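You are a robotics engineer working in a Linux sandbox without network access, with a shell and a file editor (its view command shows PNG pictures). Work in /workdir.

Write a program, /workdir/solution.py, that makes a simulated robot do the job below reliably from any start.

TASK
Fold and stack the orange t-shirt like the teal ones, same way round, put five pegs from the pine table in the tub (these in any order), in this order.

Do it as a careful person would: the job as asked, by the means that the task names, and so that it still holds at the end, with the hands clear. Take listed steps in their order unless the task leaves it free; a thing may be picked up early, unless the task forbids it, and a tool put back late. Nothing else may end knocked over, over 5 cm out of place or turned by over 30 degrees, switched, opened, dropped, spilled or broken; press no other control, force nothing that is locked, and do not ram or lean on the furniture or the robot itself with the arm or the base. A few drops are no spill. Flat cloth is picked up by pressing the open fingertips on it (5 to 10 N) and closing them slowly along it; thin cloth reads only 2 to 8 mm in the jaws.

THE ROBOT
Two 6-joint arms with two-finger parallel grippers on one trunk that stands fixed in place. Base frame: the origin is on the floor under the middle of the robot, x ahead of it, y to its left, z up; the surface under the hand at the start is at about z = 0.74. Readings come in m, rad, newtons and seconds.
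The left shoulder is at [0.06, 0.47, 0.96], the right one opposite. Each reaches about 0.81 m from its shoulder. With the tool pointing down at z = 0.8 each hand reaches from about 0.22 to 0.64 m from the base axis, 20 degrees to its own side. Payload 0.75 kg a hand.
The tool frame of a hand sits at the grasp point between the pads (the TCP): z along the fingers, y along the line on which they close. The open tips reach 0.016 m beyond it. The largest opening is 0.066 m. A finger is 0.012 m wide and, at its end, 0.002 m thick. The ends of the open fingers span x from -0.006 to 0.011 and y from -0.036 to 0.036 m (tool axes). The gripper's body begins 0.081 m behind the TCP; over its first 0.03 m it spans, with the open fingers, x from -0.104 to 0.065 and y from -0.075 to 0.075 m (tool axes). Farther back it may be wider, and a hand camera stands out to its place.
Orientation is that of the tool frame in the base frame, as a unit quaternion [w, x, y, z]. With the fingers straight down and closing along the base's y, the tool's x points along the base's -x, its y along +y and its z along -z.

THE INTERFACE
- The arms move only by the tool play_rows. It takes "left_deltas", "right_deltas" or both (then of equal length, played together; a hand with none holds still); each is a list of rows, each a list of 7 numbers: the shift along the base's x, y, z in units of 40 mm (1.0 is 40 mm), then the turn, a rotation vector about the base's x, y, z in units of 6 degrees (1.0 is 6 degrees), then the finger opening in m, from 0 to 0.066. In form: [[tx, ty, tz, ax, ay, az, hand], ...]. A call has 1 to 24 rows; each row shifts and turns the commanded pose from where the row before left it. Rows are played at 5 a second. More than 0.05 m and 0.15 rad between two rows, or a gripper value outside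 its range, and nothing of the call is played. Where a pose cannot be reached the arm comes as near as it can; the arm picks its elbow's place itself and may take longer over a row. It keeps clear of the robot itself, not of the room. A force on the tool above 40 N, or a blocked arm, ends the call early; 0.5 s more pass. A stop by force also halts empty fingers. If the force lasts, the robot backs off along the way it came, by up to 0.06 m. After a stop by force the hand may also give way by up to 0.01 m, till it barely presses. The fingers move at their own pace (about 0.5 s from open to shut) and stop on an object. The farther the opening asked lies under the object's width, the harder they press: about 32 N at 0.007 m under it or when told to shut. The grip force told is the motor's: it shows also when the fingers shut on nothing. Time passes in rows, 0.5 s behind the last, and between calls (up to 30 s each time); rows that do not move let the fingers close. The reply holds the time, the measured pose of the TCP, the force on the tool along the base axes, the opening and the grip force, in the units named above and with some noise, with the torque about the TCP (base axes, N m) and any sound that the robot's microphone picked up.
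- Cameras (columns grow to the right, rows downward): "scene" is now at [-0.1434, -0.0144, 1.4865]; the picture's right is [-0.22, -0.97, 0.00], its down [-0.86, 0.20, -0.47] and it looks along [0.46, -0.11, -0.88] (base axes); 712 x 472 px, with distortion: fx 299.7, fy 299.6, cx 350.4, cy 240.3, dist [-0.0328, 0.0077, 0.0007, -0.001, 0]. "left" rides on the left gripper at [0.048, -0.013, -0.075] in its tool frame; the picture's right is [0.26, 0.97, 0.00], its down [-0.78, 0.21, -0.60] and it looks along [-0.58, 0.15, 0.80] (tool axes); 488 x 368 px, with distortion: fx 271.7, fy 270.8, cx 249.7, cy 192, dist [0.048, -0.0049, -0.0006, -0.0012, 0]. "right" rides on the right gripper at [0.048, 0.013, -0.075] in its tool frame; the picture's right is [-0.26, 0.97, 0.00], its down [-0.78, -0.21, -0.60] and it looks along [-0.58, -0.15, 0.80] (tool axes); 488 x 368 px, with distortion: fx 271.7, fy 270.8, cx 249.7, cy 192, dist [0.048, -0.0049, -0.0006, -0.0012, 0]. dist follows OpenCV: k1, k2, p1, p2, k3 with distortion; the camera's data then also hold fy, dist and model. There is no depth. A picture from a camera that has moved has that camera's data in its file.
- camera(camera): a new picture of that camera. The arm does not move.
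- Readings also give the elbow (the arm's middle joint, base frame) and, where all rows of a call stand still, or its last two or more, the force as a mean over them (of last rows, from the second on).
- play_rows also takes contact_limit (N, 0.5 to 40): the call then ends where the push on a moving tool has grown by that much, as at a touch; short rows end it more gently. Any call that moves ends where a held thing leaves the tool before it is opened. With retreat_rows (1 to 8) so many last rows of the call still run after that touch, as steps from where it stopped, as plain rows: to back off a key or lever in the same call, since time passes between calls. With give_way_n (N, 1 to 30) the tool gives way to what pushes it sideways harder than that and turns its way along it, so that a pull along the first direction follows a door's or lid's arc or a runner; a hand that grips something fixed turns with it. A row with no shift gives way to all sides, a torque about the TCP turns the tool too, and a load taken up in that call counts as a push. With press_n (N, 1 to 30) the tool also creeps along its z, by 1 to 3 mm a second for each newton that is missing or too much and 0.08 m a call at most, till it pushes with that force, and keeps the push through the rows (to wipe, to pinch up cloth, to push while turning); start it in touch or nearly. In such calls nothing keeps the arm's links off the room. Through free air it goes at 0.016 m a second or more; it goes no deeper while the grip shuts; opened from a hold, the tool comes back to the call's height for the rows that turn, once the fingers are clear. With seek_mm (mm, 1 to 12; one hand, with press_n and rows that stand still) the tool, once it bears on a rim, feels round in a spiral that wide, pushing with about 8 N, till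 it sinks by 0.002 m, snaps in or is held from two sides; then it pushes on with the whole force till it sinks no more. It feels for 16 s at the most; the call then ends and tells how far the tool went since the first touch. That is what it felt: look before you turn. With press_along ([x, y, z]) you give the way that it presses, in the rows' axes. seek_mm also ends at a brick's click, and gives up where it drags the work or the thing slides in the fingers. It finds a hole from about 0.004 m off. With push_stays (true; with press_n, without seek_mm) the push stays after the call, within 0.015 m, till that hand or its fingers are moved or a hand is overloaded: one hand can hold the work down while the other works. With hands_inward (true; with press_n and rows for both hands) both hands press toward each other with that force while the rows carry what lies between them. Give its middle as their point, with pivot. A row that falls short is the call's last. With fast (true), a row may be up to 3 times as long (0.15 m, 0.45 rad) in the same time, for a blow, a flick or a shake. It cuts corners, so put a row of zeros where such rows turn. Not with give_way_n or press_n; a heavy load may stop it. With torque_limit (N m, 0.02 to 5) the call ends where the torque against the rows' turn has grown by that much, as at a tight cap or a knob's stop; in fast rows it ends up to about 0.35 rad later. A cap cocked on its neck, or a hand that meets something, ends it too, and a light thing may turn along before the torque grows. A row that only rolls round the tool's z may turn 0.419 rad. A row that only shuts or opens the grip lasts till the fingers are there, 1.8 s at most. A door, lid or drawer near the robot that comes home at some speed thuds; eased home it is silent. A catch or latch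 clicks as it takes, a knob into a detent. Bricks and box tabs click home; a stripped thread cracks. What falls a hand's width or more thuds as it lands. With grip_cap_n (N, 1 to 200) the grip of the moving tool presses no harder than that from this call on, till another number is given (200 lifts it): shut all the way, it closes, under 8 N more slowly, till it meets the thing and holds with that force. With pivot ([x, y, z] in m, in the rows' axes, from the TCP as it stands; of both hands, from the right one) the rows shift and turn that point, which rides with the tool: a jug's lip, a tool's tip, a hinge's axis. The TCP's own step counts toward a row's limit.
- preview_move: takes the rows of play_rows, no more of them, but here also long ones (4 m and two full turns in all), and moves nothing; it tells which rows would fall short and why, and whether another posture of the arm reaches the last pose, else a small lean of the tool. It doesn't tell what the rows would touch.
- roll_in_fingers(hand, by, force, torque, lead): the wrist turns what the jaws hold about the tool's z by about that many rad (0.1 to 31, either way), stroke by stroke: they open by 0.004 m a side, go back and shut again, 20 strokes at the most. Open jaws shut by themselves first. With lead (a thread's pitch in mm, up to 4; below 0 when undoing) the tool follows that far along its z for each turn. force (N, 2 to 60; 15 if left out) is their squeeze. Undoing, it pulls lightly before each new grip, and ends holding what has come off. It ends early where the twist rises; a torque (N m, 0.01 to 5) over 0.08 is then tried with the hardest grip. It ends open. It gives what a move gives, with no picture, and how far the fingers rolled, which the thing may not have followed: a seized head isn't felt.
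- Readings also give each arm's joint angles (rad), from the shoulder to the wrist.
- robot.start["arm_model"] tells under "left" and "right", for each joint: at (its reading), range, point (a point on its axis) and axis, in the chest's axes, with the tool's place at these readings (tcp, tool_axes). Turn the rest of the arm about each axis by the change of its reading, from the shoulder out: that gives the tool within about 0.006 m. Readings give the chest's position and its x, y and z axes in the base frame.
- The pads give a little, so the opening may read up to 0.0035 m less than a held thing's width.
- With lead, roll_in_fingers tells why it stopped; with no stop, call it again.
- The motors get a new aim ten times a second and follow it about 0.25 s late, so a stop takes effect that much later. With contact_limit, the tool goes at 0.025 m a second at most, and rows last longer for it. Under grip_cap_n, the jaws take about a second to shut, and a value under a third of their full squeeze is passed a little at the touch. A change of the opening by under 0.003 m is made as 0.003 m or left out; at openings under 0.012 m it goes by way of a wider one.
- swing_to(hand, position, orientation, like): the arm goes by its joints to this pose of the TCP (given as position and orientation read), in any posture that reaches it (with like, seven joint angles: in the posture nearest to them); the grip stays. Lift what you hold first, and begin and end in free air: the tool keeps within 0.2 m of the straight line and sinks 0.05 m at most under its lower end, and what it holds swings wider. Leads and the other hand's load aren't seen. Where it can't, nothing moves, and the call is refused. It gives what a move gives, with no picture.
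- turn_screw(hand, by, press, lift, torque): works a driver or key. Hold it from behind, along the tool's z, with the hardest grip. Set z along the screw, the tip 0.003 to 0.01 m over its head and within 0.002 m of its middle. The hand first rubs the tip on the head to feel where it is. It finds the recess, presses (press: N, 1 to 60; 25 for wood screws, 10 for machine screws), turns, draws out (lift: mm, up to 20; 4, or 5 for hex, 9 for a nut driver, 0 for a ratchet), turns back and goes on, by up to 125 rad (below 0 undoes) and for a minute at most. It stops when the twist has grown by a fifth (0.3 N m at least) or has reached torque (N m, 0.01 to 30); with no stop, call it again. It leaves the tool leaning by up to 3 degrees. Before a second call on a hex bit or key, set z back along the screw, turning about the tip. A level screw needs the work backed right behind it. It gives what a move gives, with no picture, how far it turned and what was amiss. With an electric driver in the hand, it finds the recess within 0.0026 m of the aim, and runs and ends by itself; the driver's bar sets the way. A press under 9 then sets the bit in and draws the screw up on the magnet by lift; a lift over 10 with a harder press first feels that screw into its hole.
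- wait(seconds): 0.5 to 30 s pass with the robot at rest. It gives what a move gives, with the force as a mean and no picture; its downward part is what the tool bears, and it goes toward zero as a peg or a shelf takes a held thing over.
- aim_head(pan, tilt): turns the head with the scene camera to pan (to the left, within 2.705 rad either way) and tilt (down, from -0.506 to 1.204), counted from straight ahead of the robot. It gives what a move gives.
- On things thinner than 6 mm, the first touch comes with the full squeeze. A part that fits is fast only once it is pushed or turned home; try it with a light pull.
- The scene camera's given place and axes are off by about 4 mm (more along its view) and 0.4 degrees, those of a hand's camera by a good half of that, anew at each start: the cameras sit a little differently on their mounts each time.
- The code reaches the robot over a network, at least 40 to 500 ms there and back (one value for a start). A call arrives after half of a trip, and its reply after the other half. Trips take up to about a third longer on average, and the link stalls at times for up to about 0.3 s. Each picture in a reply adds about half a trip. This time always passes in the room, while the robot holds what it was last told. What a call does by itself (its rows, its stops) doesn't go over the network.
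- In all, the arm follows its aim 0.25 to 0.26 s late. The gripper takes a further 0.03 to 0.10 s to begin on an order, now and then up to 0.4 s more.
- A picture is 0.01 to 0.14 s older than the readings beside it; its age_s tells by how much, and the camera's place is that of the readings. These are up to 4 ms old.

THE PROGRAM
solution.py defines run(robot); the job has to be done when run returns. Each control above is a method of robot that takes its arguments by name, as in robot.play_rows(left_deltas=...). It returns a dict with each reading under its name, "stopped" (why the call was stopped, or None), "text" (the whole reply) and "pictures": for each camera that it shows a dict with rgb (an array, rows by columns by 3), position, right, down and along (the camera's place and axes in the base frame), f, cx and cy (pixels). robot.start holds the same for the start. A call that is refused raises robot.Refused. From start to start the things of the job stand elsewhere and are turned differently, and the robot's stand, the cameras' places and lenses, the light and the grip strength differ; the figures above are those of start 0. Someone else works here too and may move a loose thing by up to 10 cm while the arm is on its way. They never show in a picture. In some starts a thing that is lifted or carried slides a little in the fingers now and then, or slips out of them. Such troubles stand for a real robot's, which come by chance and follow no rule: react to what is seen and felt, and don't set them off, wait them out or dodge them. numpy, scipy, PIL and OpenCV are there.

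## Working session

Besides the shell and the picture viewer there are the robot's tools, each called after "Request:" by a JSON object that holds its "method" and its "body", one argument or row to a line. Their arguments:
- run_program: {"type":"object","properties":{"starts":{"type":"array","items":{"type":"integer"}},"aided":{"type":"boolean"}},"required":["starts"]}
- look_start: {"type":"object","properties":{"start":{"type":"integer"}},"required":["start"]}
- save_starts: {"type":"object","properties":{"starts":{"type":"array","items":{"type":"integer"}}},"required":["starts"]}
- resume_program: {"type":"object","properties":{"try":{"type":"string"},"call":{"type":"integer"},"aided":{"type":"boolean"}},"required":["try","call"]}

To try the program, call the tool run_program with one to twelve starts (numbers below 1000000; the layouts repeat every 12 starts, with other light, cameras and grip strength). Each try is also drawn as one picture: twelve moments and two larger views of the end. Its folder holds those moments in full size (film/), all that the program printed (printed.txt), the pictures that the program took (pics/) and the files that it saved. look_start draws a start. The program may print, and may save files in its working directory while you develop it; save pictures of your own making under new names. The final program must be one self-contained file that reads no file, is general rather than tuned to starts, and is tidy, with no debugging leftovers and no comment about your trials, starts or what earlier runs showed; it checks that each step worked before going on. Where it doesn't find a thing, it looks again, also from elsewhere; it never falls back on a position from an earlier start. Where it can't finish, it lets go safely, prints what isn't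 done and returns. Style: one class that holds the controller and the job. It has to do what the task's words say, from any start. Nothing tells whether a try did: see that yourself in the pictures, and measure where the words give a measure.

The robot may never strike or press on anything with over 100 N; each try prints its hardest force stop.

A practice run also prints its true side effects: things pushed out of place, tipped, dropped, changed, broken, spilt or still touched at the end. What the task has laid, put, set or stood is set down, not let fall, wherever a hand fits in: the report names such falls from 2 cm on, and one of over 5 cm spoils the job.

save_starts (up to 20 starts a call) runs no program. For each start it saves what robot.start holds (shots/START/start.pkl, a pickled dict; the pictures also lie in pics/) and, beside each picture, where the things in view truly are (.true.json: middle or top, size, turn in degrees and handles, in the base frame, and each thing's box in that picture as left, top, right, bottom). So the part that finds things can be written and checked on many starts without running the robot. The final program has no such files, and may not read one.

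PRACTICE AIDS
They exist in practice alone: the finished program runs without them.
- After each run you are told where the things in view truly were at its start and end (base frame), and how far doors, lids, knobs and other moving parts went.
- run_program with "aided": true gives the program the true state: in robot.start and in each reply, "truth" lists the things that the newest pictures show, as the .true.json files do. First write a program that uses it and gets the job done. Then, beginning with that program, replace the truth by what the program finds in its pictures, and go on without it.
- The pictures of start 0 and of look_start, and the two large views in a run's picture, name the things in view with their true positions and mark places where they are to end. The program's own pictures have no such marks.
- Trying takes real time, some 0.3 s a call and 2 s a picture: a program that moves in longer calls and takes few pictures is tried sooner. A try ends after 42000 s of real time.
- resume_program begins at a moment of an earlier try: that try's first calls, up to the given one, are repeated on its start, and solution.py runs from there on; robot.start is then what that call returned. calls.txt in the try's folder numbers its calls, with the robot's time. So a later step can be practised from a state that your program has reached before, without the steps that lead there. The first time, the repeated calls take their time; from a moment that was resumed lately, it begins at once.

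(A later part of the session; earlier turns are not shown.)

Request:
{"method": "run_program", "body": {
  "starts": [0,1,2,3,4,5,7,8,9,10,11,12],
  "aided": true
}}

```text
start 0: the program ran to its end; ended at 114 s after 73 calls; force stops 0; side effects: none; picture: runs/012_start0/film.png
truly, at the start (base frame, m): orange t-shirt middle [0.441, -0.265, 0.742], its own corners (two of the hem, then the upper outer ends) [[0.228, -0.454, 0.742], [0.193, -0.123, 0.742], [0.529, -0.001, 0.743], [0.582, -0.504, 0.743]], the middle of its top edge [0.643, -0.243, 0.742], 100% lying open; peg middle [0.304, 0.161, 0.748], turned 112.0 degrees; peg tub top [0.739, 0.26, 0.744], turned 75.0 degrees; peg middle [0.327, -0.06, 0.748], turned -169.0 degrees; peg middle [0.59, 0.117, 0.748], turned -60.0 degrees; peg middle [0.236, 0.002, 0.748], turned 89.0 degrees; peg middle [0.469, 0.12, 0.748], turned -23.0 degrees
truly, at the end (base frame, m): orange t-shirt middle [0.312, -0.537, 0.776], its own corners (two of the hem, then the upper outer ends) [[0.346, -0.505, 0.819], [0.395, -0.676, 0.789], [0.334, -0.443, 0.752], [0.267, -0.437, 0.755]], the middle of its top edge [0.251, -0.388, 0.742], 36% lying open; peg middle [0.304, 0.161, 0.748], turned 112.0 degrees; peg tub top [0.739, 0.26, 0.744], turned 75.0 degrees; peg middle [0.327, -0.06, 0.748], turned -169.0 degrees; peg middle [0.59, 0.117, 0.748], turned -60.0 degrees; peg middle [0.236, 0.002, 0.748], turned 89.0 degrees; peg middle [0.469, 0.12, 0.748], turned -23.0 degrees; folded teal t-shirt middle [0.356, -0.616, 0.771], turned -90.0 degrees; folded teal t-shirt middle [0.355, -0.613, 0.75], turned -93.0 degrees

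start 1: the program ran to its end; ended at 130 s after 81 calls; force stops 0; side effects: none; picture: runs/012_start1/film.png
truly, at the start (base frame, m): orange t-shirt middle [0.441, -0.264, 0.742], its own corners (two of the hem, then the upper outer ends) [[0.228, -0.454, 0.742], [0.193, -0.123, 0.742], [0.529, -0.001, 0.743], [0.582, -0.503, 0.743]], the middle of its top edge [0.643, -0.243, 0.742], 100% lying open; peg middle [0.417, 0.182, 0.748], turned -141.0 degrees; peg tub top [0.699, 0.211, 0.744], turned -175.0 degrees; peg middle [0.51, 0.152, 0.748], turned 153.0 degrees; peg middle [0.346, -0.03, 0.748], turned -105.0 degrees; peg middle [0.472, 0.042, 0.748], turned -131.0 degrees; peg middle [0.368, 0.058, 0.748], turned -47.0 degrees
truly, at the end (base frame, m): orange t-shirt middle [0.339, -0.599, 0.782], its own corners (two of the hem, then the upper outer ends) [[0.438, -0.547, 0.753], [0.417, -0.713, 0.795], [0.311, -0.512, 0.756], [0.282, -0.521, 0.749]], the middle of its top edge [0.282, -0.46, 0.742], 36% lying open; peg middle [0.417, 0.182, 0.748], turned -141.0 degrees; peg tub top [0.699, 0.211, 0.744], turned -175.0 degrees; peg middle [0.51, 0.152, 0.748], turned 153.0 degrees; peg middle [0.346, -0.03, 0.748], turned -105.0 degrees; peg middle [0.472, 0.042, 0.748], turned -131.0 degrees; peg middle [0.368, 0.058, 0.748], turned -47.0 degrees; folded teal t-shirt middle [0.363, -0.667, 0.771], turned -80.0 degrees; folded teal t-shirt middle [0.36, -0.643, 0.75], turned -83.0 degrees

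start 2: the program ran to its end; ended at 118 s after 71 calls; force stops 0; side effects: none; picture: runs/012_start2/film.png
truly, at the start (base frame, m): orange t-shirt middle [0.473, -0.121, 0.742], its own corners (two of the hem, then the upper outer ends) [[0.259, -0.31, 0.742], [0.226, 0.021, 0.742], [0.562, 0.141, 0.743], [0.612, -0.361, 0.743]], the middle of its top edge [0.675, -0.101, 0.742], 100% lying open; peg middle [0.371, 0.347, 0.748], turned 4.0 degrees; peg tub top [0.597, 0.313, 0.744], turned -99.0 degrees; peg middle [0.732, 0.305, 0.748], turned -12.0 degrees; peg middle [0.358, 0.184, 0.748], turned -87.0 degrees; peg middle [0.265, 0.138, 0.748], turned -62.0 degrees; peg middle [0.496, 0.165, 0.748], turned -126.0 degrees; tub middle [0.597, 0.313, 0.762], turned -99.0 degrees
truly, at the end (base frame, m): orange t-shirt middle [0.367, -0.48, 0.794], its own corners (two of the hem, then the upper outer ends) [[0.397, -0.441, 0.783], [0.404, -0.592, 0.797], [0.404, -0.436, 0.796], [0.396, -0.351, 0.741]], the middle of its top edge [0.426, -0.453, 0.791], 29% lying open; peg middle [0.371, 0.347, 0.748], turned 4.0 degrees; peg tub top [0.597, 0.313, 0.744], turned -99.0 degrees; peg middle [0.732, 0.305, 0.748], turned -12.0 degrees; peg middle [0.358, 0.184, 0.748], turned -87.0 degrees; peg middle [0.265, 0.138, 0.748], turned -62.0 degrees; peg middle [0.496, 0.165, 0.748], turned -126.0 degrees; folded teal t-shirt middle [0.374, -0.501, 0.771], turned -86.0 degrees; folded teal t-shirt middle [0.374, -0.496, 0.75], turned -89.0 degrees

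start 3: the program ran to its end; ended at 144 s after 83 calls; force stops 0; side effects: none; picture: runs/012_start3/film.png
truly, at the start (base frame, m): orange t-shirt middle [0.506, -0.167, 0.742], its own corners (two of the hem, then the upper outer ends) [[0.296, -0.361, 0.742], [0.256, -0.03, 0.742], [0.59, 0.097, 0.743], [0.65, -0.404, 0.743]], the middle of its top edge [0.707, -0.143, 0.742], 100% lying open; peg middle [0.361, 0.118, 0.748], turned 0.0 degrees; peg tub top [0.693, 0.413, 0.744], turned 105.0 degrees; peg middle [0.285, 0.066, 0.748], turned -93.0 degrees; peg middle [0.308, 0.221, 0.748], turned 75.0 degrees; peg middle [0.645, 0.145, 0.748], turned -155.0 degrees; peg middle [0.531, 0.215, 0.748], turned -158.0 degrees; tub middle [0.693, 0.413, 0.762], turned 105.0 degrees
truly, at the end (base frame, m): orange t-shirt middle [0.459, -0.511, 0.787], its own corners (two of the hem, then the upper outer ends) [[0.555, -0.448, 0.782], [0.524, -0.629, 0.79], [0.525, -0.482, 0.806], [0.454, -0.4, 0.741]], the middle of its top edge [0.55, -0.498, 0.798], 32% lying open; peg middle [0.361, 0.118, 0.748], turned 0.0 degrees; peg tub top [0.693, 0.413, 0.744], turned 105.0 degrees; peg middle [0.285, 0.066, 0.748], turned -93.0 degrees; peg middle [0.308, 0.221, 0.748], turned 75.0 degrees; peg middle [0.645, 0.145, 0.748], turned -155.0 degrees; peg middle [0.531, 0.215, 0.748], turned -158.0 degrees; folded teal t-shirt middle [0.492, -0.535, 0.771], turned -99.0 degrees; folded teal t-shirt middle [0.49, -0.536, 0.75], turned -102.0 degrees

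start 4: the program ran to its end; ended at 138 s after 87 calls; force stops 0; side effects: none; picture: runs/012_start4/film.png
truly, at the start (base frame, m): orange t-shirt middle [0.441, -0.064, 0.742], its own corners (two of the hem, then the upper outer ends) [[0.228, -0.254, 0.742], [0.193, 0.077, 0.742], [0.529, 0.199, 0.743], [0.582, -0.303, 0.743]], the middle of its top edge [0.643, -0.043, 0.742], 100% lying open; peg middle [0.445, 0.352, 0.748], turned -130.0 degrees; peg tub top [0.696, 0.247, 0.744], turned -69.0 degrees; peg middle [0.225, 0.296, 0.748], turned -3.0 degrees; peg middle [0.305, 0.368, 0.748], turned 87.0 degrees; peg middle [0.444, 0.209, 0.748], turned 23.0 degrees; peg middle [0.63, 0.395, 0.748], turned 106.0 degrees; folded teal t-shirt middle [0.336, -0.394, 0.771], turned -93.0 degrees; folded teal t-shirt middle [0.334, -0.393, 0.75], turned -95.0 degrees
truly, at the end (base frame, m): orange t-shirt middle [0.357, -0.316, 0.776], its own corners (two of the hem, then the upper outer ends) [[0.445, -0.285, 0.748], [0.384, -0.474, 0.792], [0.381, -0.279, 0.758], [0.425, -0.258, 0.761]], the middle of its top edge [0.455, -0.192, 0.742], 30% lying open; peg middle [0.445, 0.352, 0.748], turned -130.0 degrees; peg tub top [0.696, 0.247, 0.744], turned -69.0 degrees; peg middle [0.225, 0.296, 0.748], turned -3.0 degrees; peg middle [0.305, 0.368, 0.748], turned 87.0 degrees; peg middle [0.444, 0.209, 0.748], turned 23.0 degrees; peg middle [0.63, 0.395, 0.748], turned 106.0 degrees; folded teal t-shirt middle [0.335, -0.398, 0.771], turned -93.0 degrees; folded teal t-shirt middle [0.334, -0.393, 0.75], turned -95.0 degrees

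start 5: the program ran to its end; ended at 109 s after 74 calls; force stops 0; side effects: none; picture: runs/012_start5/film.png
truly, at the start (base frame, m): orange t-shirt middle [0.43, -0.168, 0.742], its own corners (two of the hem, then the upper outer ends) [[0.209, -0.348, 0.742], [0.189, -0.016, 0.742], [0.529, 0.091, 0.743], [0.56, -0.412, 0.743]], the middle of its top edge [0.632, -0.155, 0.742], 100% lying open; peg middle [0.568, 0.142, 0.748], turned 24.0 degrees; peg tub top [0.572, 0.384, 0.744], turned 38.0 degrees; peg middle [0.341, 0.242, 0.748], turned -97.0 degrees; peg middle [0.289, 0.104, 0.748], turned -61.0 degrees; peg middle [0.696, 0.165, 0.748], turned 57.0 degrees; peg middle [0.255, 0.244, 0.748], turned 159.0 degrees; tub middle [0.572, 0.384, 0.762], turned 38.0 degrees
truly, at the end (base frame, m): orange t-shirt middle [0.38, -0.412, 0.776], its own corners (two of the hem, then the upper outer ends) [[0.427, -0.428, 0.755], [0.403, -0.587, 0.813], [0.396, -0.322, 0.749], [0.416, -0.308, 0.761]], the middle of its top edge [0.424, -0.248, 0.742], 27% lying open; peg middle [0.568, 0.142, 0.748], turned 24.0 degrees; peg tub top [0.572, 0.384, 0.744], turned 38.0 degrees; peg middle [0.341, 0.242, 0.748], turned -97.0 degrees; peg middle [0.289, 0.104, 0.748], turned -61.0 degrees; peg middle [0.696, 0.165, 0.748], turned 57.0 degrees; peg middle [0.255, 0.244, 0.748], turned 159.0 degrees; folded teal t-shirt middle [0.368, -0.522, 0.771], turned -94.0 degrees; folded teal t-shirt middle [0.367, -0.523, 0.75], turned -96.0 degrees; tub middle [0.572, 0.384, 0.762], turned 38.0 degrees

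start 7: the program ran to its end; ended at 119 s after 77 calls; force stops 0; side effects: none; picture: runs/012_start7/film.png
truly, at the start (base frame, m): orange t-shirt middle [0.456, -0.265, 0.742], its own corners (two of the hem, then the upper outer ends) [[0.253, -0.466, 0.742], [0.201, -0.137, 0.742], [0.53, 0.002, 0.743], [0.609, -0.497, 0.743]], the middle of its top edge [0.656, -0.234, 0.742], 100% lying open; peg middle [0.279, -0.047, 0.748], turned 59.0 degrees; peg tub top [0.727, 0.302, 0.744], turned -100.0 degrees; peg middle [0.403, 0.048, 0.748], turned -93.0 degrees; peg middle [0.268, 0.188, 0.748], turned -10.0 degrees; peg middle [0.536, 0.031, 0.748], turned -4.0 degrees; peg middle [0.574, 0.121, 0.748], turned 94.0 degrees; tub middle [0.727, 0.302, 0.762], turned -100.0 degrees
truly, at the end (base frame, m): orange t-shirt middle [0.345, -0.616, 0.789], its own corners (two of the hem, then the upper outer ends) [[0.431, -0.538, 0.742], [0.359, -0.71, 0.787], [0.395, -0.589, 0.787], [0.435, -0.555, 0.774]], the middle of its top edge [0.462, -0.64, 0.783], 33% lying open; peg middle [0.279, -0.047, 0.748], turned 59.0 degrees; peg tub top [0.727, 0.302, 0.744], turned -100.0 degrees; peg middle [0.403, 0.048, 0.748], turned -93.0 degrees; peg middle [0.268, 0.188, 0.748], turned -10.0 degrees; peg middle [0.536, 0.031, 0.748], turned -4.0 degrees; peg middle [0.574, 0.121, 0.748], turned 94.0 degrees; folded teal t-shirt middle [0.367, -0.65, 0.771], turned -96.0 degrees; folded teal t-shirt middle [0.365, -0.651, 0.75], turned -99.0 degrees

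start 8: the program ran to its end; ended at 124 s after 81 calls; force stops 0; side effects: none; picture: runs/012_start8/film.png
truly, at the start (base frame, m): orange t-shirt middle [0.441, -0.265, 0.742], its own corners (two of the hem, then the upper outer ends) [[0.228, -0.454, 0.742], [0.193, -0.123, 0.742], [0.529, -0.001, 0.743], [0.582, -0.504, 0.743]], the middle of its top edge [0.643, -0.243, 0.742], 100% lying open; peg middle [0.479, 0.058, 0.748], turned 35.0 degrees; peg tub top [0.687, 0.298, 0.744], turned 105.0 degrees; peg middle [0.379, 0.184, 0.748], turned -112.0 degrees; peg middle [0.361, 0.087, 0.748], turned -169.0 degrees; peg middle [0.577, 0.062, 0.748], turned 154.0 degrees; peg middle [0.347, 0.01, 0.748], turned 170.0 degrees
truly, at the end (base frame, m): orange t-shirt middle [0.347, -0.554, 0.779], its own corners (two of the hem, then the upper outer ends) [[0.412, -0.507, 0.753], [0.419, -0.671, 0.797], [0.299, -0.467, 0.772], [0.347, -0.459, 0.751]], the middle of its top edge [0.297, -0.422, 0.742], 34% lying open; peg middle [0.479, 0.058, 0.748], turned 35.0 degrees; peg tub top [0.687, 0.298, 0.744], turned 105.0 degrees; peg middle [0.379, 0.184, 0.748], turned -112.0 degrees; peg middle [0.361, 0.087, 0.748], turned -169.0 degrees; peg middle [0.577, 0.062, 0.748], turned 154.0 degrees; peg middle [0.347, 0.01, 0.748], turned 170.0 degrees; folded teal t-shirt middle [0.362, -0.637, 0.771], turned -71.0 degrees; folded teal t-shirt middle [0.359, -0.627, 0.75], turned -74.0 degrees

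start 9: the program ran to its end; ended at 147 s after 101 calls; force stops 0; side effects: none; picture: runs/012_start9/film.png
truly, at the start (base frame, m): orange t-shirt middle [0.441, -0.065, 0.742], its own corners (two of the hem, then the upper outer ends) [[0.228, -0.254, 0.742], [0.193, 0.077, 0.742], [0.529, 0.199, 0.743], [0.582, -0.304, 0.743]], the middle of its top edge [0.643, -0.043, 0.742], 100% lying open; peg middle [0.477, 0.252, 0.748], turned -14.0 degrees; peg tub top [0.485, 0.381, 0.744], turned 180.0 degrees; peg middle [0.682, 0.378, 0.748], turned 17.0 degrees; peg middle [0.317, 0.33, 0.748], turned 176.0 degrees; peg middle [0.281, 0.264, 0.748], turned -143.0 degrees; peg middle [0.63, 0.251, 0.748], turned 26.0 degrees; tub middle [0.485, 0.381, 0.762], turned 180.0 degrees
truly, at the end (base frame, m): orange t-shirt middle [0.353, -0.196, 0.754], its own corners (two of the hem, then the upper outer ends) [[0.444, -0.22, 0.76], [0.377, -0.061, 0.742], [0.323, -0.157, 0.769], [0.407, -0.164, 0.759]], the middle of its top edge [0.469, -0.16, 0.742], 30% lying open; peg middle [0.477, 0.252, 0.748], turned -14.0 degrees; peg tub top [0.485, 0.381, 0.744], turned 180.0 degrees; peg middle [0.682, 0.378, 0.748], turned 17.0 degrees; peg middle [0.317, 0.33, 0.748], turned 176.0 degrees; peg middle [0.281, 0.264, 0.748], turned -143.0 degrees; peg middle [0.63, 0.251, 0.748], turned 26.0 degrees; folded teal t-shirt middle [0.408, -0.443, 0.771], turned -78.0 degrees; folded teal t-shirt middle [0.408, -0.434, 0.75], turned -81.0 degrees; tub middle [0.485, 0.381, 0.762], turned 180.0 degrees

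start 10: the program ran to its end; ended at 118 s after 72 calls; force stops 0; side effects: none; picture: runs/012_start10/film.png
truly, at the start (base frame, m): orange t-shirt middle [0.488, -0.175, 0.742], its own corners (two of the hem, then the upper outer ends) [[0.275, -0.364, 0.742], [0.24, -0.033, 0.742], [0.576, 0.088, 0.743], [0.628, -0.414, 0.743]], the middle of its top edge [0.69, -0.153, 0.742], 100% lying open; peg middle [0.234, 0.299, 0.748], turned -171.0 degrees; peg tub top [0.745, 0.326, 0.744], turned 103.0 degrees; peg middle [0.57, 0.427, 0.748], turned 174.0 degrees; peg middle [0.42, 0.201, 0.748], turned -153.0 degrees; peg middle [0.536, 0.246, 0.748], turned -16.0 degrees; peg middle [0.606, 0.146, 0.748], turned -41.0 degrees; tub middle [0.745, 0.326, 0.762], turned 103.0 degrees
truly, at the end (base frame, m): orange t-shirt middle [0.352, -0.474, 0.779], its own corners (two of the hem, then the upper outer ends) [[0.436, -0.428, 0.76], [0.419, -0.599, 0.799], [0.343, -0.384, 0.769], [0.297, -0.414, 0.745]], the middle of its top edge [0.292, -0.338, 0.742], 34% lying open; peg middle [0.234, 0.299, 0.748], turned -171.0 degrees; peg tub top [0.745, 0.326, 0.744], turned 103.0 degrees; peg middle [0.57, 0.427, 0.748], turned 174.0 degrees; peg middle [0.42, 0.201, 0.748], turned -153.0 degrees; peg middle [0.536, 0.246, 0.748], turned -16.0 degrees; peg middle [0.606, 0.146, 0.748], turned -41.0 degrees; folded teal t-shirt middle [0.376, -0.568, 0.771], turned -85.0 degrees; folded teal t-shirt middle [0.375, -0.559, 0.75], turned -89.0 degrees

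start 11: the program ran to its end; ended at 105 s after 67 calls; force stops 0; side effects: none; picture: runs/012_start11/film.png
truly, at the start (base frame, m): orange t-shirt middle [0.491, -0.215, 0.742], its own corners (two of the hem, then the upper outer ends) [[0.278, -0.404, 0.742], [0.243, -0.073, 0.742], [0.579, 0.048, 0.743], [0.632, -0.454, 0.743]], the middle of its top edge [0.693, -0.193, 0.742], 100% lying open; peg middle [0.353, 0.138, 0.748], turned 177.0 degrees; peg tub top [0.721, 0.288, 0.744], turned -30.0 degrees; peg middle [0.286, 0.235, 0.748], turned -139.0 degrees; peg middle [0.578, 0.211, 0.748], turned -39.0 degrees; peg middle [0.542, 0.136, 0.748], turned 166.0 degrees; peg middle [0.299, 0.037, 0.748], turned 115.0 degrees; tub middle [0.721, 0.288, 0.762], turned -30.0 degrees
truly, at the end (base frame, m): orange t-shirt middle [0.362, -0.253, 0.753], its own corners (two of the hem, then the upper outer ends) [[0.451, -0.267, 0.763], [0.4, -0.159, 0.75], [0.431, -0.282, 0.749], [0.412, -0.241, 0.759]], the middle of its top edge [0.488, -0.262, 0.742], 34% lying open; peg middle [0.353, 0.138, 0.748], turned 177.0 degrees; peg tub top [0.721, 0.288, 0.744], turned -30.0 degrees; peg middle [0.286, 0.235, 0.748], turned -139.0 degrees; peg middle [0.578, 0.211, 0.748], turned -39.0 degrees; peg middle [0.542, 0.136, 0.748], turned 166.0 degrees; peg middle [0.299, 0.037, 0.748], turned 115.0 degrees; folded teal t-shirt middle [0.41, -0.588, 0.771], turned -76.0 degrees; folded teal t-shirt middle [0.408, -0.579, 0.75], turned -78.0 degrees

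start 12: the program ran to its end; ended at 137 s after 74 calls; force stops 2, the hardest at 40 N; side effects: none; picture: runs/012_start12/film.png
truly, at the start (base frame, m): orange t-shirt middle [0.441, -0.265, 0.742], its own corners (two of the hem, then the upper outer ends) [[0.228, -0.454, 0.742], [0.193, -0.123, 0.742], [0.529, -0.001, 0.743], [0.582, -0.504, 0.743]], the middle of its top edge [0.643, -0.243, 0.742], 100% lying open; peg middle [0.304, 0.161, 0.748], turned 112.0 degrees; peg tub top [0.739, 0.26, 0.744], turned 75.0 degrees; peg middle [0.327, -0.06, 0.748], turned -169.0 degrees; peg middle [0.59, 0.117, 0.748], turned -60.0 degrees; peg middle [0.236, 0.002, 0.748], turned 89.0 degrees; peg middle [0.469, 0.12, 0.748], turned -23.0 degrees; tub middle [0.739, 0.26, 0.762], turned 75.0 degrees
truly, at the end (base frame, m): orange t-shirt middle [0.33, -0.528, 0.782], its own corners (two of the hem, then the upper outer ends) [[0.31, -0.414, 0.745], [0.299, -0.398, 0.749], [0.34, -0.569, 0.783], [0.423, -0.45, 0.742]], the middle of its top edge [0.373, -0.58, 0.783], 27% lying open; peg middle [0.304, 0.161, 0.748], turned 112.0 degrees; peg tub top [0.739, 0.26, 0.744], turned 75.0 degrees; peg middle [0.327, -0.06, 0.748], turned -169.0 degrees; peg middle [0.59, 0.117, 0.748], turned -60.0 degrees; peg middle [0.236, 0.002, 0.748], turned 89.0 degrees; peg middle [0.469, 0.12, 0.748], turned -23.0 degrees; folded teal t-shirt middle [0.356, -0.616, 0.771], turned -90.0 degrees; folded teal t-shirt middle [0.355, -0.613, 0.75], turned -93.0 degrees
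```

```bash
cd /workdir && ls runs | grep 012 && ls runs/012_start0 runs/012_start0/pics && cat runs/012_start0/log.txt && cat snaps.py mont.py lib.py
```

```text
012_start0
012_start1
012_start10
012_start11
012_start12
012_start2
012_start3
012_start4
012_start5
012_start7
012_start8
012_start9
runs/012_start0:
calls.txt
film
film.png
log.txt
pics
printed.txt
solution.py

runs/012_start0/pics:
000_left.json
000_left.png
000_right.json
000_right.png
000_scene.json
000_scene.png
003_scene.json
003_scene.png
005_right.json
005_right.png
016_scene.json
016_scene.png
018_right.json
018_right.png
028_scene.json
028_scene.png
030_right.json
030_right.png
038_scene.json
038_scene.png
040_left.json
040_left.png
041_right.json
041_right.png
052_scene.json
052_scene.png
054_left.json
054_left.png
055_right.json
055_right.png
062_scene.json
062_scene.png
064_right.json
064_right.png
068_right.json
068_right.png
071_right.json
071_right.png
077_left.json
077_left.png
079_left.json
079_left.png
081_left.json
081_left.png
084_scene.json
084_scene.png
089_scene.json
089_scene.png
091_right.json
091_right.png
0 {'how': 0.26, 'path': 'brush', 'tanchor': 1}
park      #2 t=4 l tip=[0.262,0.475,0.286] lag=[-2,5,-6] L=1 F=[14,-1,5] o=65.9 g=0 
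park      #2 t=4 r tip=[0.262,-0.481,0.284] lag=[-2,1,-4] L=1 F=[13,0,4] o=65.9 g=0 
   FIND #3 scene teal (0.010,-0.601)@-1.3 mid (0.348,-0.609) [-7.0, -6.0] 0.92 0.77
   FIND #3 scene orange (0.204,-0.283)@6.1 mid (0.540,-0.247) [0.0, 0.0] 0.91 0.8
   SHIRT start own (0.006,-0.173,0.002) (0.006,0.160,0.002) (0.353,0.246,0.003) (0.352,-0.260,0.003) neck (0.441,-0.007,0.002) top 0.007 mid (0.237,-0.007,0.002)
pinch     #4 t=7 r tip=[0.535,-0.462,0.033] lag=[1,1,-8] L=1 F=[2,-1,4] o=35.9 g=0 
   PEEK #5 right orange (-2.4,-5.5)
pinch     #6 t=8 r tip=[0.532,-0.465,0.027] lag=[1,-1,-6] L=1 F=[4,1,5] o=35.9 g=0 
press     #7 t=10 r tip=[0.534,-0.466,0.002] lag=[0,0,-12] L=1 F=[4,0,12] o=36.1 g=0 
pinch     #8 t=12 r tip=[0.541,-0.457,0.002] lag=[1,6,-13] L=1 F=[-15,-4,12] o=5.7 g=4 
fold_side #9 t=15 r tip=[0.532,-0.258,0.018] lag=[5,4,-2] L=34 F=[-20,-15,4] o=2.9 g=32 
fold_side #10 t=16 r tip=[0.533,-0.258,0.019] lag=[5,4,-4] L=34 F=[-14,-10,6] o=12.0 g=0 
fold_side #11 t=18 r tip=[0.541,-0.202,0.037] lag=[8,8,23] L=32 F=[-1,-2,-8] o=12.0 g=0 
park      #12 t=21 l tip=[0.262,0.476,0.286] lag=[-2,4,-6] L=1 F=[10,-1,3] o=65.9 g=0 
park      #12 t=21 r tip=[0.265,-0.479,0.285] lag=[-5,-1,-5] L=0 F=[11,-1,4] o=65.9 g=0 
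   FIND #13 scene orange (0.200,-0.286)@4.5 mid (0.536,-0.260) [-1.0, -19.0] 0.83 0.8
   SHIRT side own (0.025,-0.039,0.006) (0.014,0.159,0.002) (0.356,0.245,0.002) (0.380,0.008,0.025) neck (0.444,-0.007,0.002) top 0.031 mid (0.246,0.026,0.005)
pinch     #14 t=25 r tip=[0.491,-0.056,0.032] lag=[2,4,-7] L=6 F=[3,3,4] o=35.9 g=0 
   PEEK #15 right orange (0.1,-0.2)
press     #16 t=26 r tip=[0.495,-0.05,0.004] lag=[-1,2,-18] L=7 F=[-16,-16,15] o=35.9 g=0 
pinch     #17 t=28 r tip=[0.499,-0.05,0.004] lag=[6,-13,-18] L=8 F=[15,20,13] o=3.4 g=32 
fold_side #18 t=32 r tip=[0.535,-0.259,0.031] lag=[1,1,-5] L=35 F=[-2,1,3] o=2.9 g=32 
fold_side #19 t=33 r tip=[0.534,-0.259,0.028] lag=[3,0,-6] L=35 F=[-2,0,5] o=12.0 g=0 
fold_side #20 t=34 r tip=[0.546,-0.316,0.048] lag=[12,1,19] L=35 F=[-3,1,-8] o=12.0 g=0 
park      #21 t=37 l tip=[0.261,0.476,0.286] lag=[-1,4,-6] L=1 F=[10,0,4] o=65.9 g=0 
park      #21 t=37 r tip=[0.262,-0.477,0.284] lag=[-2,-3,-4] L=1 F=[11,1,5] o=65.7 g=0 
   FIND #22 scene orange (0.202,-0.277)@5.9 mid (0.538,-0.243) [-5.0, -11.0, -19.0] 0.7 0.84
   SHIRT side own (0.028,-0.041,0.006) (0.030,0.063,0.008) (0.370,-0.046,0.018) (0.393,-0.005,0.017) neck (0.444,-0.002,0.002) top 0.044 mid (0.250,-0.006,0.009)
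   SHIRT strip own (0.028,-0.041,0.006) (0.030,0.063,0.008) (0.370,-0.046,0.018) (0.393,-0.005,0.017) neck (0.444,-0.002,0.002) top 0.044 mid (0.250,-0.006,0.009)
   SNAP strip 24 (0.202,-0.277)@5.9
watch     #23 t=40 r tip=[0.439,-0.265,0.327] lag=[1,3,-2] L=24 F=[-22,-9,-11] o=65.7 g=0 
slide     #25 t=43 r tip=[0.459,-0.252,0.05] lag=[1,2,-11] L=1 F=[3,2,6] o=65.7 g=0 
press     #26 t=45 r tip=[0.462,-0.251,0.006] lag=[-1,1,-16] L=1 F=[0,1,14] o=65.3 g=0 
slide     #27 t=47 r tip=[0.498,-0.186,0.007] lag=[0,6,-16] L=1 F=[-15,-12,10] o=65.5 g=0 
slide     #28 t=48 r tip=[0.489,-0.19,0.046] lag=[10,9,24] L=4 F=[-1,-1,-7] o=65.7 g=0 
park      #29 t=51 l tip=[0.261,0.476,0.286] lag=[-1,4,-6] L=1 F=[10,0,3] o=65.9 g=0 
park      #29 t=51 r tip=[0.262,-0.479,0.283] lag=[-2,-1,-3] L=1 F=[12,0,5] o=65.7 g=0 
   FIND #30 scene orange (0.243,-0.254)@13.2 mid (0.572,-0.177) [-6.0, -9.0, -18.0] 0.67 0.9
   SHIRT slid own (0.031,-0.044,0.006) (0.028,0.060,0.008) (0.365,-0.047,0.017) (0.389,-0.009,0.019) neck (0.445,-0.009,0.002) top 0.042 mid (0.249,-0.007,0.008)
pinch     #31 t=56 l tip=[0.255,-0.177,0.038] lag=[2,-4,-4] L=49 F=[-2,6,6] o=44.9 g=0 
pinch     #31 t=56 r tip=[0.287,-0.314,0.044] lag=[0,1,-10] L=26 F=[4,1,6] o=44.7 g=0 
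   PEEK #32 left orange (-7.8,-9.8)
   PEEK #33 right orange (-2.1,0.1)
pinch     #34 t=57 l tip=[0.246,-0.182,0.029] lag=[2,-8,1] L=48 F=[-11,26,8] o=44.9 g=0 
pinch     #34 t=57 r tip=[0.285,-0.314,0.039] lag=[0,2,-9] L=26 F=[4,1,8] o=44.7 g=0 
press     #35 t=59 l tip=[0.25,-0.193,0.013] lag=[0,0,0] L=49 F=[-13,26,14] o=44.7 g=0 
press     #35 t=59 r tip=[0.287,-0.311,0.009] lag=[-2,-1,-17] L=26 F=[-4,-6,34] o=43.7 g=0 
   !! left hand out of reach, approached as far as the arm can: row 4 (row 4: joint 2 at its end (1 is at the shoulder); short by 0.006 m and 0.0 rad)
press     #36 t=60 r tip=[0.287,-0.311,0.009] lag=[-2,-1,-13] L=26 F=[-4,-6,25] o=43.9 g=0 
press     #37 t=60 r tip=[0.286,-0.311,0.009] lag=[-1,0,-9] L=26 F=[-2,-4,16] o=44.5 g=0 
pinch     #38 t=62 l tip=[0.25,-0.194,0.013] lag=[0,0,0] L=49 F=[-11,24,13] o=35.9 g=1 
pinch     #38 t=62 r tip=[0.287,-0.31,0.01] lag=[12,16,-10] L=26 F=[-9,-6,16] o=35.3 g=0 
   !! left hand out of reach, approached as far as the arm can: row 1 (row 1: joint 2 at its end (1 is at the shoulder); short by 0.003 m and 0.0 rad)
fold_hem  #39 t=64 l tip=[0.177,-0.211,0.188] lag=[0,-2,45] L=41 F=[0,4,-9] o=2.1 g=32 
fold_hem  #39 t=64 r tip=[0.19,-0.335,0.233] lag=[13,16,1] L=25 F=[1,2,-8] o=3.6 g=32 
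fold_hem  #40 t=67 l tip=[0.303,-0.18,0.089] lag=[6,-2,11] L=31 F=[-15,35,0] o=2.1 g=32 
fold_hem  #40 t=67 r tip=[0.315,-0.303,0.106] lag=[19,15,-6] L=23 F=[-11,-3,2] o=3.6 g=32 
   SHIRT collar own (0.278,-0.058,0.092) (0.289,0.024,0.072) (0.356,-0.097,0.016) (0.374,-0.054,0.019) neck (0.430,-0.047,0.002) top 0.116 mid (0.286,-0.051,0.021) (0.039,-0.301)@13.2 (0.039,-0.301)@13.2 0.0
fold_hem  #42 t=68 l tip=[0.366,-0.164,0.053] lag=[6,-3,12] L=33 F=[-16,28,4] o=2.1 g=32 
fold_hem  #42 t=68 r tip=[0.379,-0.289,0.07] lag=[18,15,-5] L=23 F=[-11,-2,4] o=3.6 g=33 
   PEEK #43 left orange None
   PEEK #44 right orange None
fold_hem  #45 t=70 l tip=[0.415,-0.156,0.018] lag=[6,0,8] L=40 F=[-3,3,5] o=2.1 g=32 
fold_hem  #45 t=70 r tip=[0.426,-0.278,0.031] lag=[20,16,-5] L=23 F=[-12,-4,5] o=3.6 g=33 
let_go    #46 t=76 l tip=[0.416,-0.155,0.015] lag=[5,-1,11] L=41 F=[-1,0,4] o=25.0 g=0 
let_go    #46 t=76 r tip=[0.427,-0.278,0.03] lag=[19,16,-4] L=23 F=[-3,-1,0] o=25.4 g=0 
let_go    #47 t=77 l tip=[0.4,-0.114,0.033] lag=[7,-5,38] L=39 F=[15,-24,-9] o=25.0 g=0 
let_go    #47 t=77 r tip=[0.429,-0.299,0.069] lag=[22,16,12] L=23 F=[-2,0,-9] o=25.4 g=0 
park      #48 t=81 l tip=[0.258,0.476,0.271] lag=[2,4,9] L=2 F=[2,0,-10] o=65.9 g=0 
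park      #48 t=81 r tip=[0.249,-0.493,0.28] lag=[11,13,0] L=1 F=[2,0,-7] o=65.5 g=0 
   FIND #49 scene orange (0.040,-0.297)@6.5 mid (0.375,-0.259) [3.0, -3.0] 0.89 0.69
   FIND #49 scene teal (0.011,-0.602)@-1.1 mid (0.348,-0.609) [-7.0, -6.0] 0.92 0.76
   SHIRT packet own (0.388,-0.014,0.028) (0.403,0.072,0.008) (0.380,-0.068,0.011) (0.400,-0.014,0.016) neck (0.451,-0.014,0.002) top 0.059 mid (0.328,-0.011,0.014)
   SNAP packet 51 (0.040,-0.297)@6.5
watch     #50 t=83 r tip=[0.361,-0.275,0.271] lag=[16,16,-5] L=27 F=[-14,-7,-6] o=65.5 g=0 
note      #52 t=86 l tip=[0.397,0.105,0.192] lag=[3,-5,8] L=33 F=[-14,11,-2] o=65.9 g=0 
watch     #53 t=89 r tip=[0.336,-0.621,0.32] lag=[14,12,-2] L=28 F=[-14,7,-8] o=65.5 g=0 
   FIND #54 right teal (0.024,-0.613)@1.9 mid (0.361,-0.601) [-8.0, -6.0] 0.8 0.76
pinch     #55 t=93 r tip=[0.354,-0.186,0.059] lag=[11,14,-7] L=7 F=[3,2,5] o=50.4 g=0 
   PEEK #56 right orange (0.0,-0.0)
press     #57 t=95 r tip=[0.357,-0.182,0.004] lag=[17,21,-12] L=8 F=[-17,-19,22] o=48.9 g=0 
pinch     #58 t=97 r tip=[0.365,-0.193,0.005] lag=[12,8,-9] L=7 F=[6,13,12] o=5.0 g=32 
turn_onto #59 t=98 r tip=[0.36,-0.202,0.007] lag=[17,17,8] L=8 F=[10,11,-8] o=5.0 g=32 
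turn_onto #60 t=100 r tip=[0.38,-0.347,0.16] lag=[13,13,5] L=1 F=[13,7,-3] o=4.8 g=32 
turn_onto #62 t=102 r tip=[0.341,-0.454,0.215] lag=[11,15,-5] L=35 F=[1,0,4] o=4.6 g=32 
turn_onto #64 t=105 r tip=[0.336,-0.638,0.131] lag=[12,9,-6] L=36 F=[-9,10,3] o=4.6 g=32 
turn_onto #66 t=106 r tip=[0.335,-0.692,0.073] lag=[12,8,-5] L=36 F=[-7,10,4] o=4.6 g=32 
let_go    #68 t=108 r tip=[0.335,-0.693,0.071] lag=[12,9,-3] L=36 F=[0,0,0] o=34.7 g=0 
let_go    #69 t=109 r tip=[0.333,-0.728,0.113] lag=[13,9,5] L=37 F=[-5,8,-4] o=34.7 g=0 
park      #70 t=112 l tip=[0.258,0.477,0.272] lag=[2,3,8] L=1 F=[6,-2,-6] o=65.9 g=0 
park      #70 t=112 r tip=[0.25,-0.496,0.28] lag=[10,16,0] L=1 F=[6,-2,-3] o=65.7 g=0 
   FIND #71 scene orange (0.155,-0.154)@-69.0 mid (0.276,-0.469) [-16.0, 8.0] 0.67 0.4
watch     #72 t=114 r tip=[0.335,-0.621,0.319] lag=[16,11,0] L=27 F=[-12,7,-7] o=65.7 g=0 
   FIND #73 right orange (0.149,-0.184)@-64.7 mid (0.294,-0.489) [-17.0, -26.0] 0.53 0.34
   SHIRT end own (0.333,0.104,0.079) (0.385,-0.066,0.049) (0.320,0.166,0.012) (0.253,0.170,0.015) neck (0.236,0.219,0.002) top 0.095 mid (0.300,0.071,0.036)
   CORNERS (0.306,-0.102,0.057) (0.389,-0.096,0.049) (0.324,0.247,0.003) (0.162,0.184,0.004)
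   PILE [0.356, -0.616, 0.771] 0.0
   PILE [0.355, -0.613, 0.75] -3.0
import sys,glob,os
from lib import *
# snaps.py out prefix starts sel(high right pics index) z du dv res cols
out,pre,starts,sel,z,du,dv,res,cols=sys.argv[1:10]; z,du,dv,res=map(float,(z,du,dv,res)); cols=int(cols)
cam=os.environ.get('CAM','right'); ims=[]
for st in starts.split(','):
    fs=[f for f in sorted(glob.glob(f'runs/{pre}_start{st}/pics/*_{cam}.png')) if '/000_' not in f and json.load(open(f.replace('.png','.json')))['position'][2]>0.95]
    for i in sel.split(','):
        try: p=load(fs[int(i)])
        except IndexError: ims.append(np.zeros((int(du/res),int(dv/res),3),np.uint8)); continue
        o=ortho(p,z,0.1,0.9,-0.9,0.4,0.004).astype(float)+4; m=(np.log(o[...,0]/o[...,1])>0.42)&(o[...,0]>70)
        n,lab,stt,c=cv2.connectedComponentsWithStats(m.astype(np.uint8))
        if n>1:
            k=1+np.argmax(stt[1:,4]); cx,cy=0.9-(stt[k,1]+stt[k,3]/2)*0.004,0.4-(stt[k,0]+stt[k,2]/2)*0.004
        else: cx,cy=0.4,-0.3
        im=ortho(p,z,cx-du/2,cx+du/2,cy-dv/2,cy+dv/2,res)[:int(du/res),:int(dv/res)]
        g=im.astype(np.float32); g*=190/np.percentile(g[...,0],90); im=np.clip(g,0,255).astype(np.uint8)
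        cv2.putText(im,st,(3,14),0,0.5,(0,0,255),2); ims.append(im)
H=max(i.shape[0] for i in ims); W=max(i.shape[1] for i in ims)
ims=[np.pad(i,((0,H+2-i.shape[0]),(0,W+2-i.shape[1]),(0,0))) for i in ims]
while len(ims)%cols: ims.append(np.zeros_like(ims[0]))
save(out,np.vstack([np.hstack(ims[i:i+cols]) for i in range(0,len(ims),cols)]))
import sys,glob,os
from lib import *
# usage: mont.py out mode cols dirs... ; mode: o = ortho scene, l/r = hand cams, s = scene crop
out,mode,cols=sys.argv[1],sys.argv[2],int(sys.argv[3])
x0,x1,y0,y1=[float(x) for x in os.environ.get('BOX','0.15,0.75,-0.75,0.1').split(',')]
res=float(os.environ.get('RES','0.0018')); Z=float(os.environ.get('Z','0.745'))
ims=[]
for a in sys.argv[4:]:
    d,_,sel=a.partition(':')
    fs=sorted(f for m in mode for f in glob.glob(f"runs/{d}/pics/*_{ {'o':'scene','s':'scene','l':'left','r':'right'}[m]}.png") if '/000_' not in f)
    if sel: fs=eval(f'fs[{sel}]') if ':' in sel else [fs[int(i)] for i in sel.split(',')]
    for f in fs:
        p=load(f)
        if 'scene' in f and 'o' in mode: im=grid(ortho(p,Z,x0,x1,y0,y1,res),x0,x1,y0,y1,res)
        else: im=p['rgb'].copy()
        im=np.clip(255*(im/255.*float(os.environ.get('G','1')))**0.85,0,255).astype(np.uint8)
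        cv2.putText(im,d+' '+os.path.basename(f)[:-4],(5,im.shape[0]-6),0,0.45,(0,255,0),1); ims.append(im)
H=max(i.shape[0] for i in ims); W=max(i.shape[1] for i in ims)
ims=[np.pad(i,((0,H-i.shape[0]),(0,W-i.shape[1]),(0,0))) for i in ims]
while len(ims)%cols: ims.append(np.zeros_like(ims[0]))
save(out,np.vstack([np.hstack(ims[i:i+cols]) for i in range(0,len(ims),cols)]))
import numpy as np, cv2, pickle, json
def project(p, P):
    P=np.asarray(P,float); d=P-np.asarray(p['position'])
    x=d@np.asarray(p['right']); y=d@np.asarray(p['down']); z=d@np.asarray(p['along'])
    z=np.where(z>1e-3,z,np.nan)
    x=x/z;y=y/z
    k1,k2,p1,p2,k3=p['dist']; r=x*x+y*y
    s=1+k1*r+k2*r*r+k3*r**3
    u=x*s+2*p1*x*y+p2*(r+2*x*x); v=y*s+p1*(r+2*y*y)+2*p2*x*y
    return np.stack([p['f']*u+p['cx'],p['fy']*v+p['cy']],-1)
def ortho(p,z=0.742,x0=0.1,x1=0.9,y0=-0.8,y1=0.6,res=0.001):
    xs=np.arange(x1,x0,-res); ys=np.arange(y1,y0,-res)
    X,Y=np.meshgrid(xs,ys,indexing='ij')
    uv=np.nan_to_num(project(p,np.stack([X,Y,np.full_like(X,z)],-1)),nan=-10).astype(np.float32)
    return cv2.remap(p['rgb'],uv[...,0],uv[...,1],cv2.INTER_CUBIC)
def load(path):
    p=json.load(open(path.replace('.png','.json')))
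    p['rgb']=cv2.imread(path)[...,::-1].copy()
    return p
def grid(im,x0=0.1,x1=0.9,y0=-0.8,y1=0.6,res=0.001,step=0.1):
    im=im.copy()
    for x in np.arange(np.ceil(x0/step)*step,x1,step):
        r=int(round((x1-x)/res)); cv2.line(im,(0,r),(12,r),(255,255,0),1); cv2.putText(im,f'{x:.2f}',(14,r+4),0,0.4,(255,255,0),1)
        for y in np.arange(np.ceil(y0/step)*step,y1,step):
            c=int(round((y1-y)/res)); cv2.drawMarker(im,(c,r),(255,255,255),cv2.MARKER_CROSS,5,1)
    for y in np.arange(np.ceil(y0/step)*step,y1,step):
        c=int(round((y1-y)/res)); cv2.putText(im,f'{y:.2f}',(c-15,12),0,0.4,(255,255,0),1)
    return im
def save(n,im): cv2.imwrite(n,im[...,::-1])
def ortho_frame(p,o,u,z=0.742,u0=-0.05,u1=0.5,v0=-0.3,v1=0.3,res=0.001):
    u=np.asarray(u,float); v=np.array([-u[1],u[0]])
    U,V=np.meshgrid(np.arange(u1,u0,-res),np.arange(v1,v0,-res),indexing='ij')
    P=np.stack([o[0]+U*u[0]+V*v[0],o[1]+U*u[1]+V*v[1],np.full_like(U,z)],-1)
    uv=np.nan_to_num(project(p,P),nan=-10).astype(np.float32)
    return cv2.remap(p['rgb'],uv[...,0],uv[...,1],cv2.INTER_CUBIC)
def truth(i,name):
    for c in ('scene','right','left'):
        for t in json.load(open(f'shots/{i}/pics/000_{c}.true.json'))['things']:
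            if t['name']==name: return t
```

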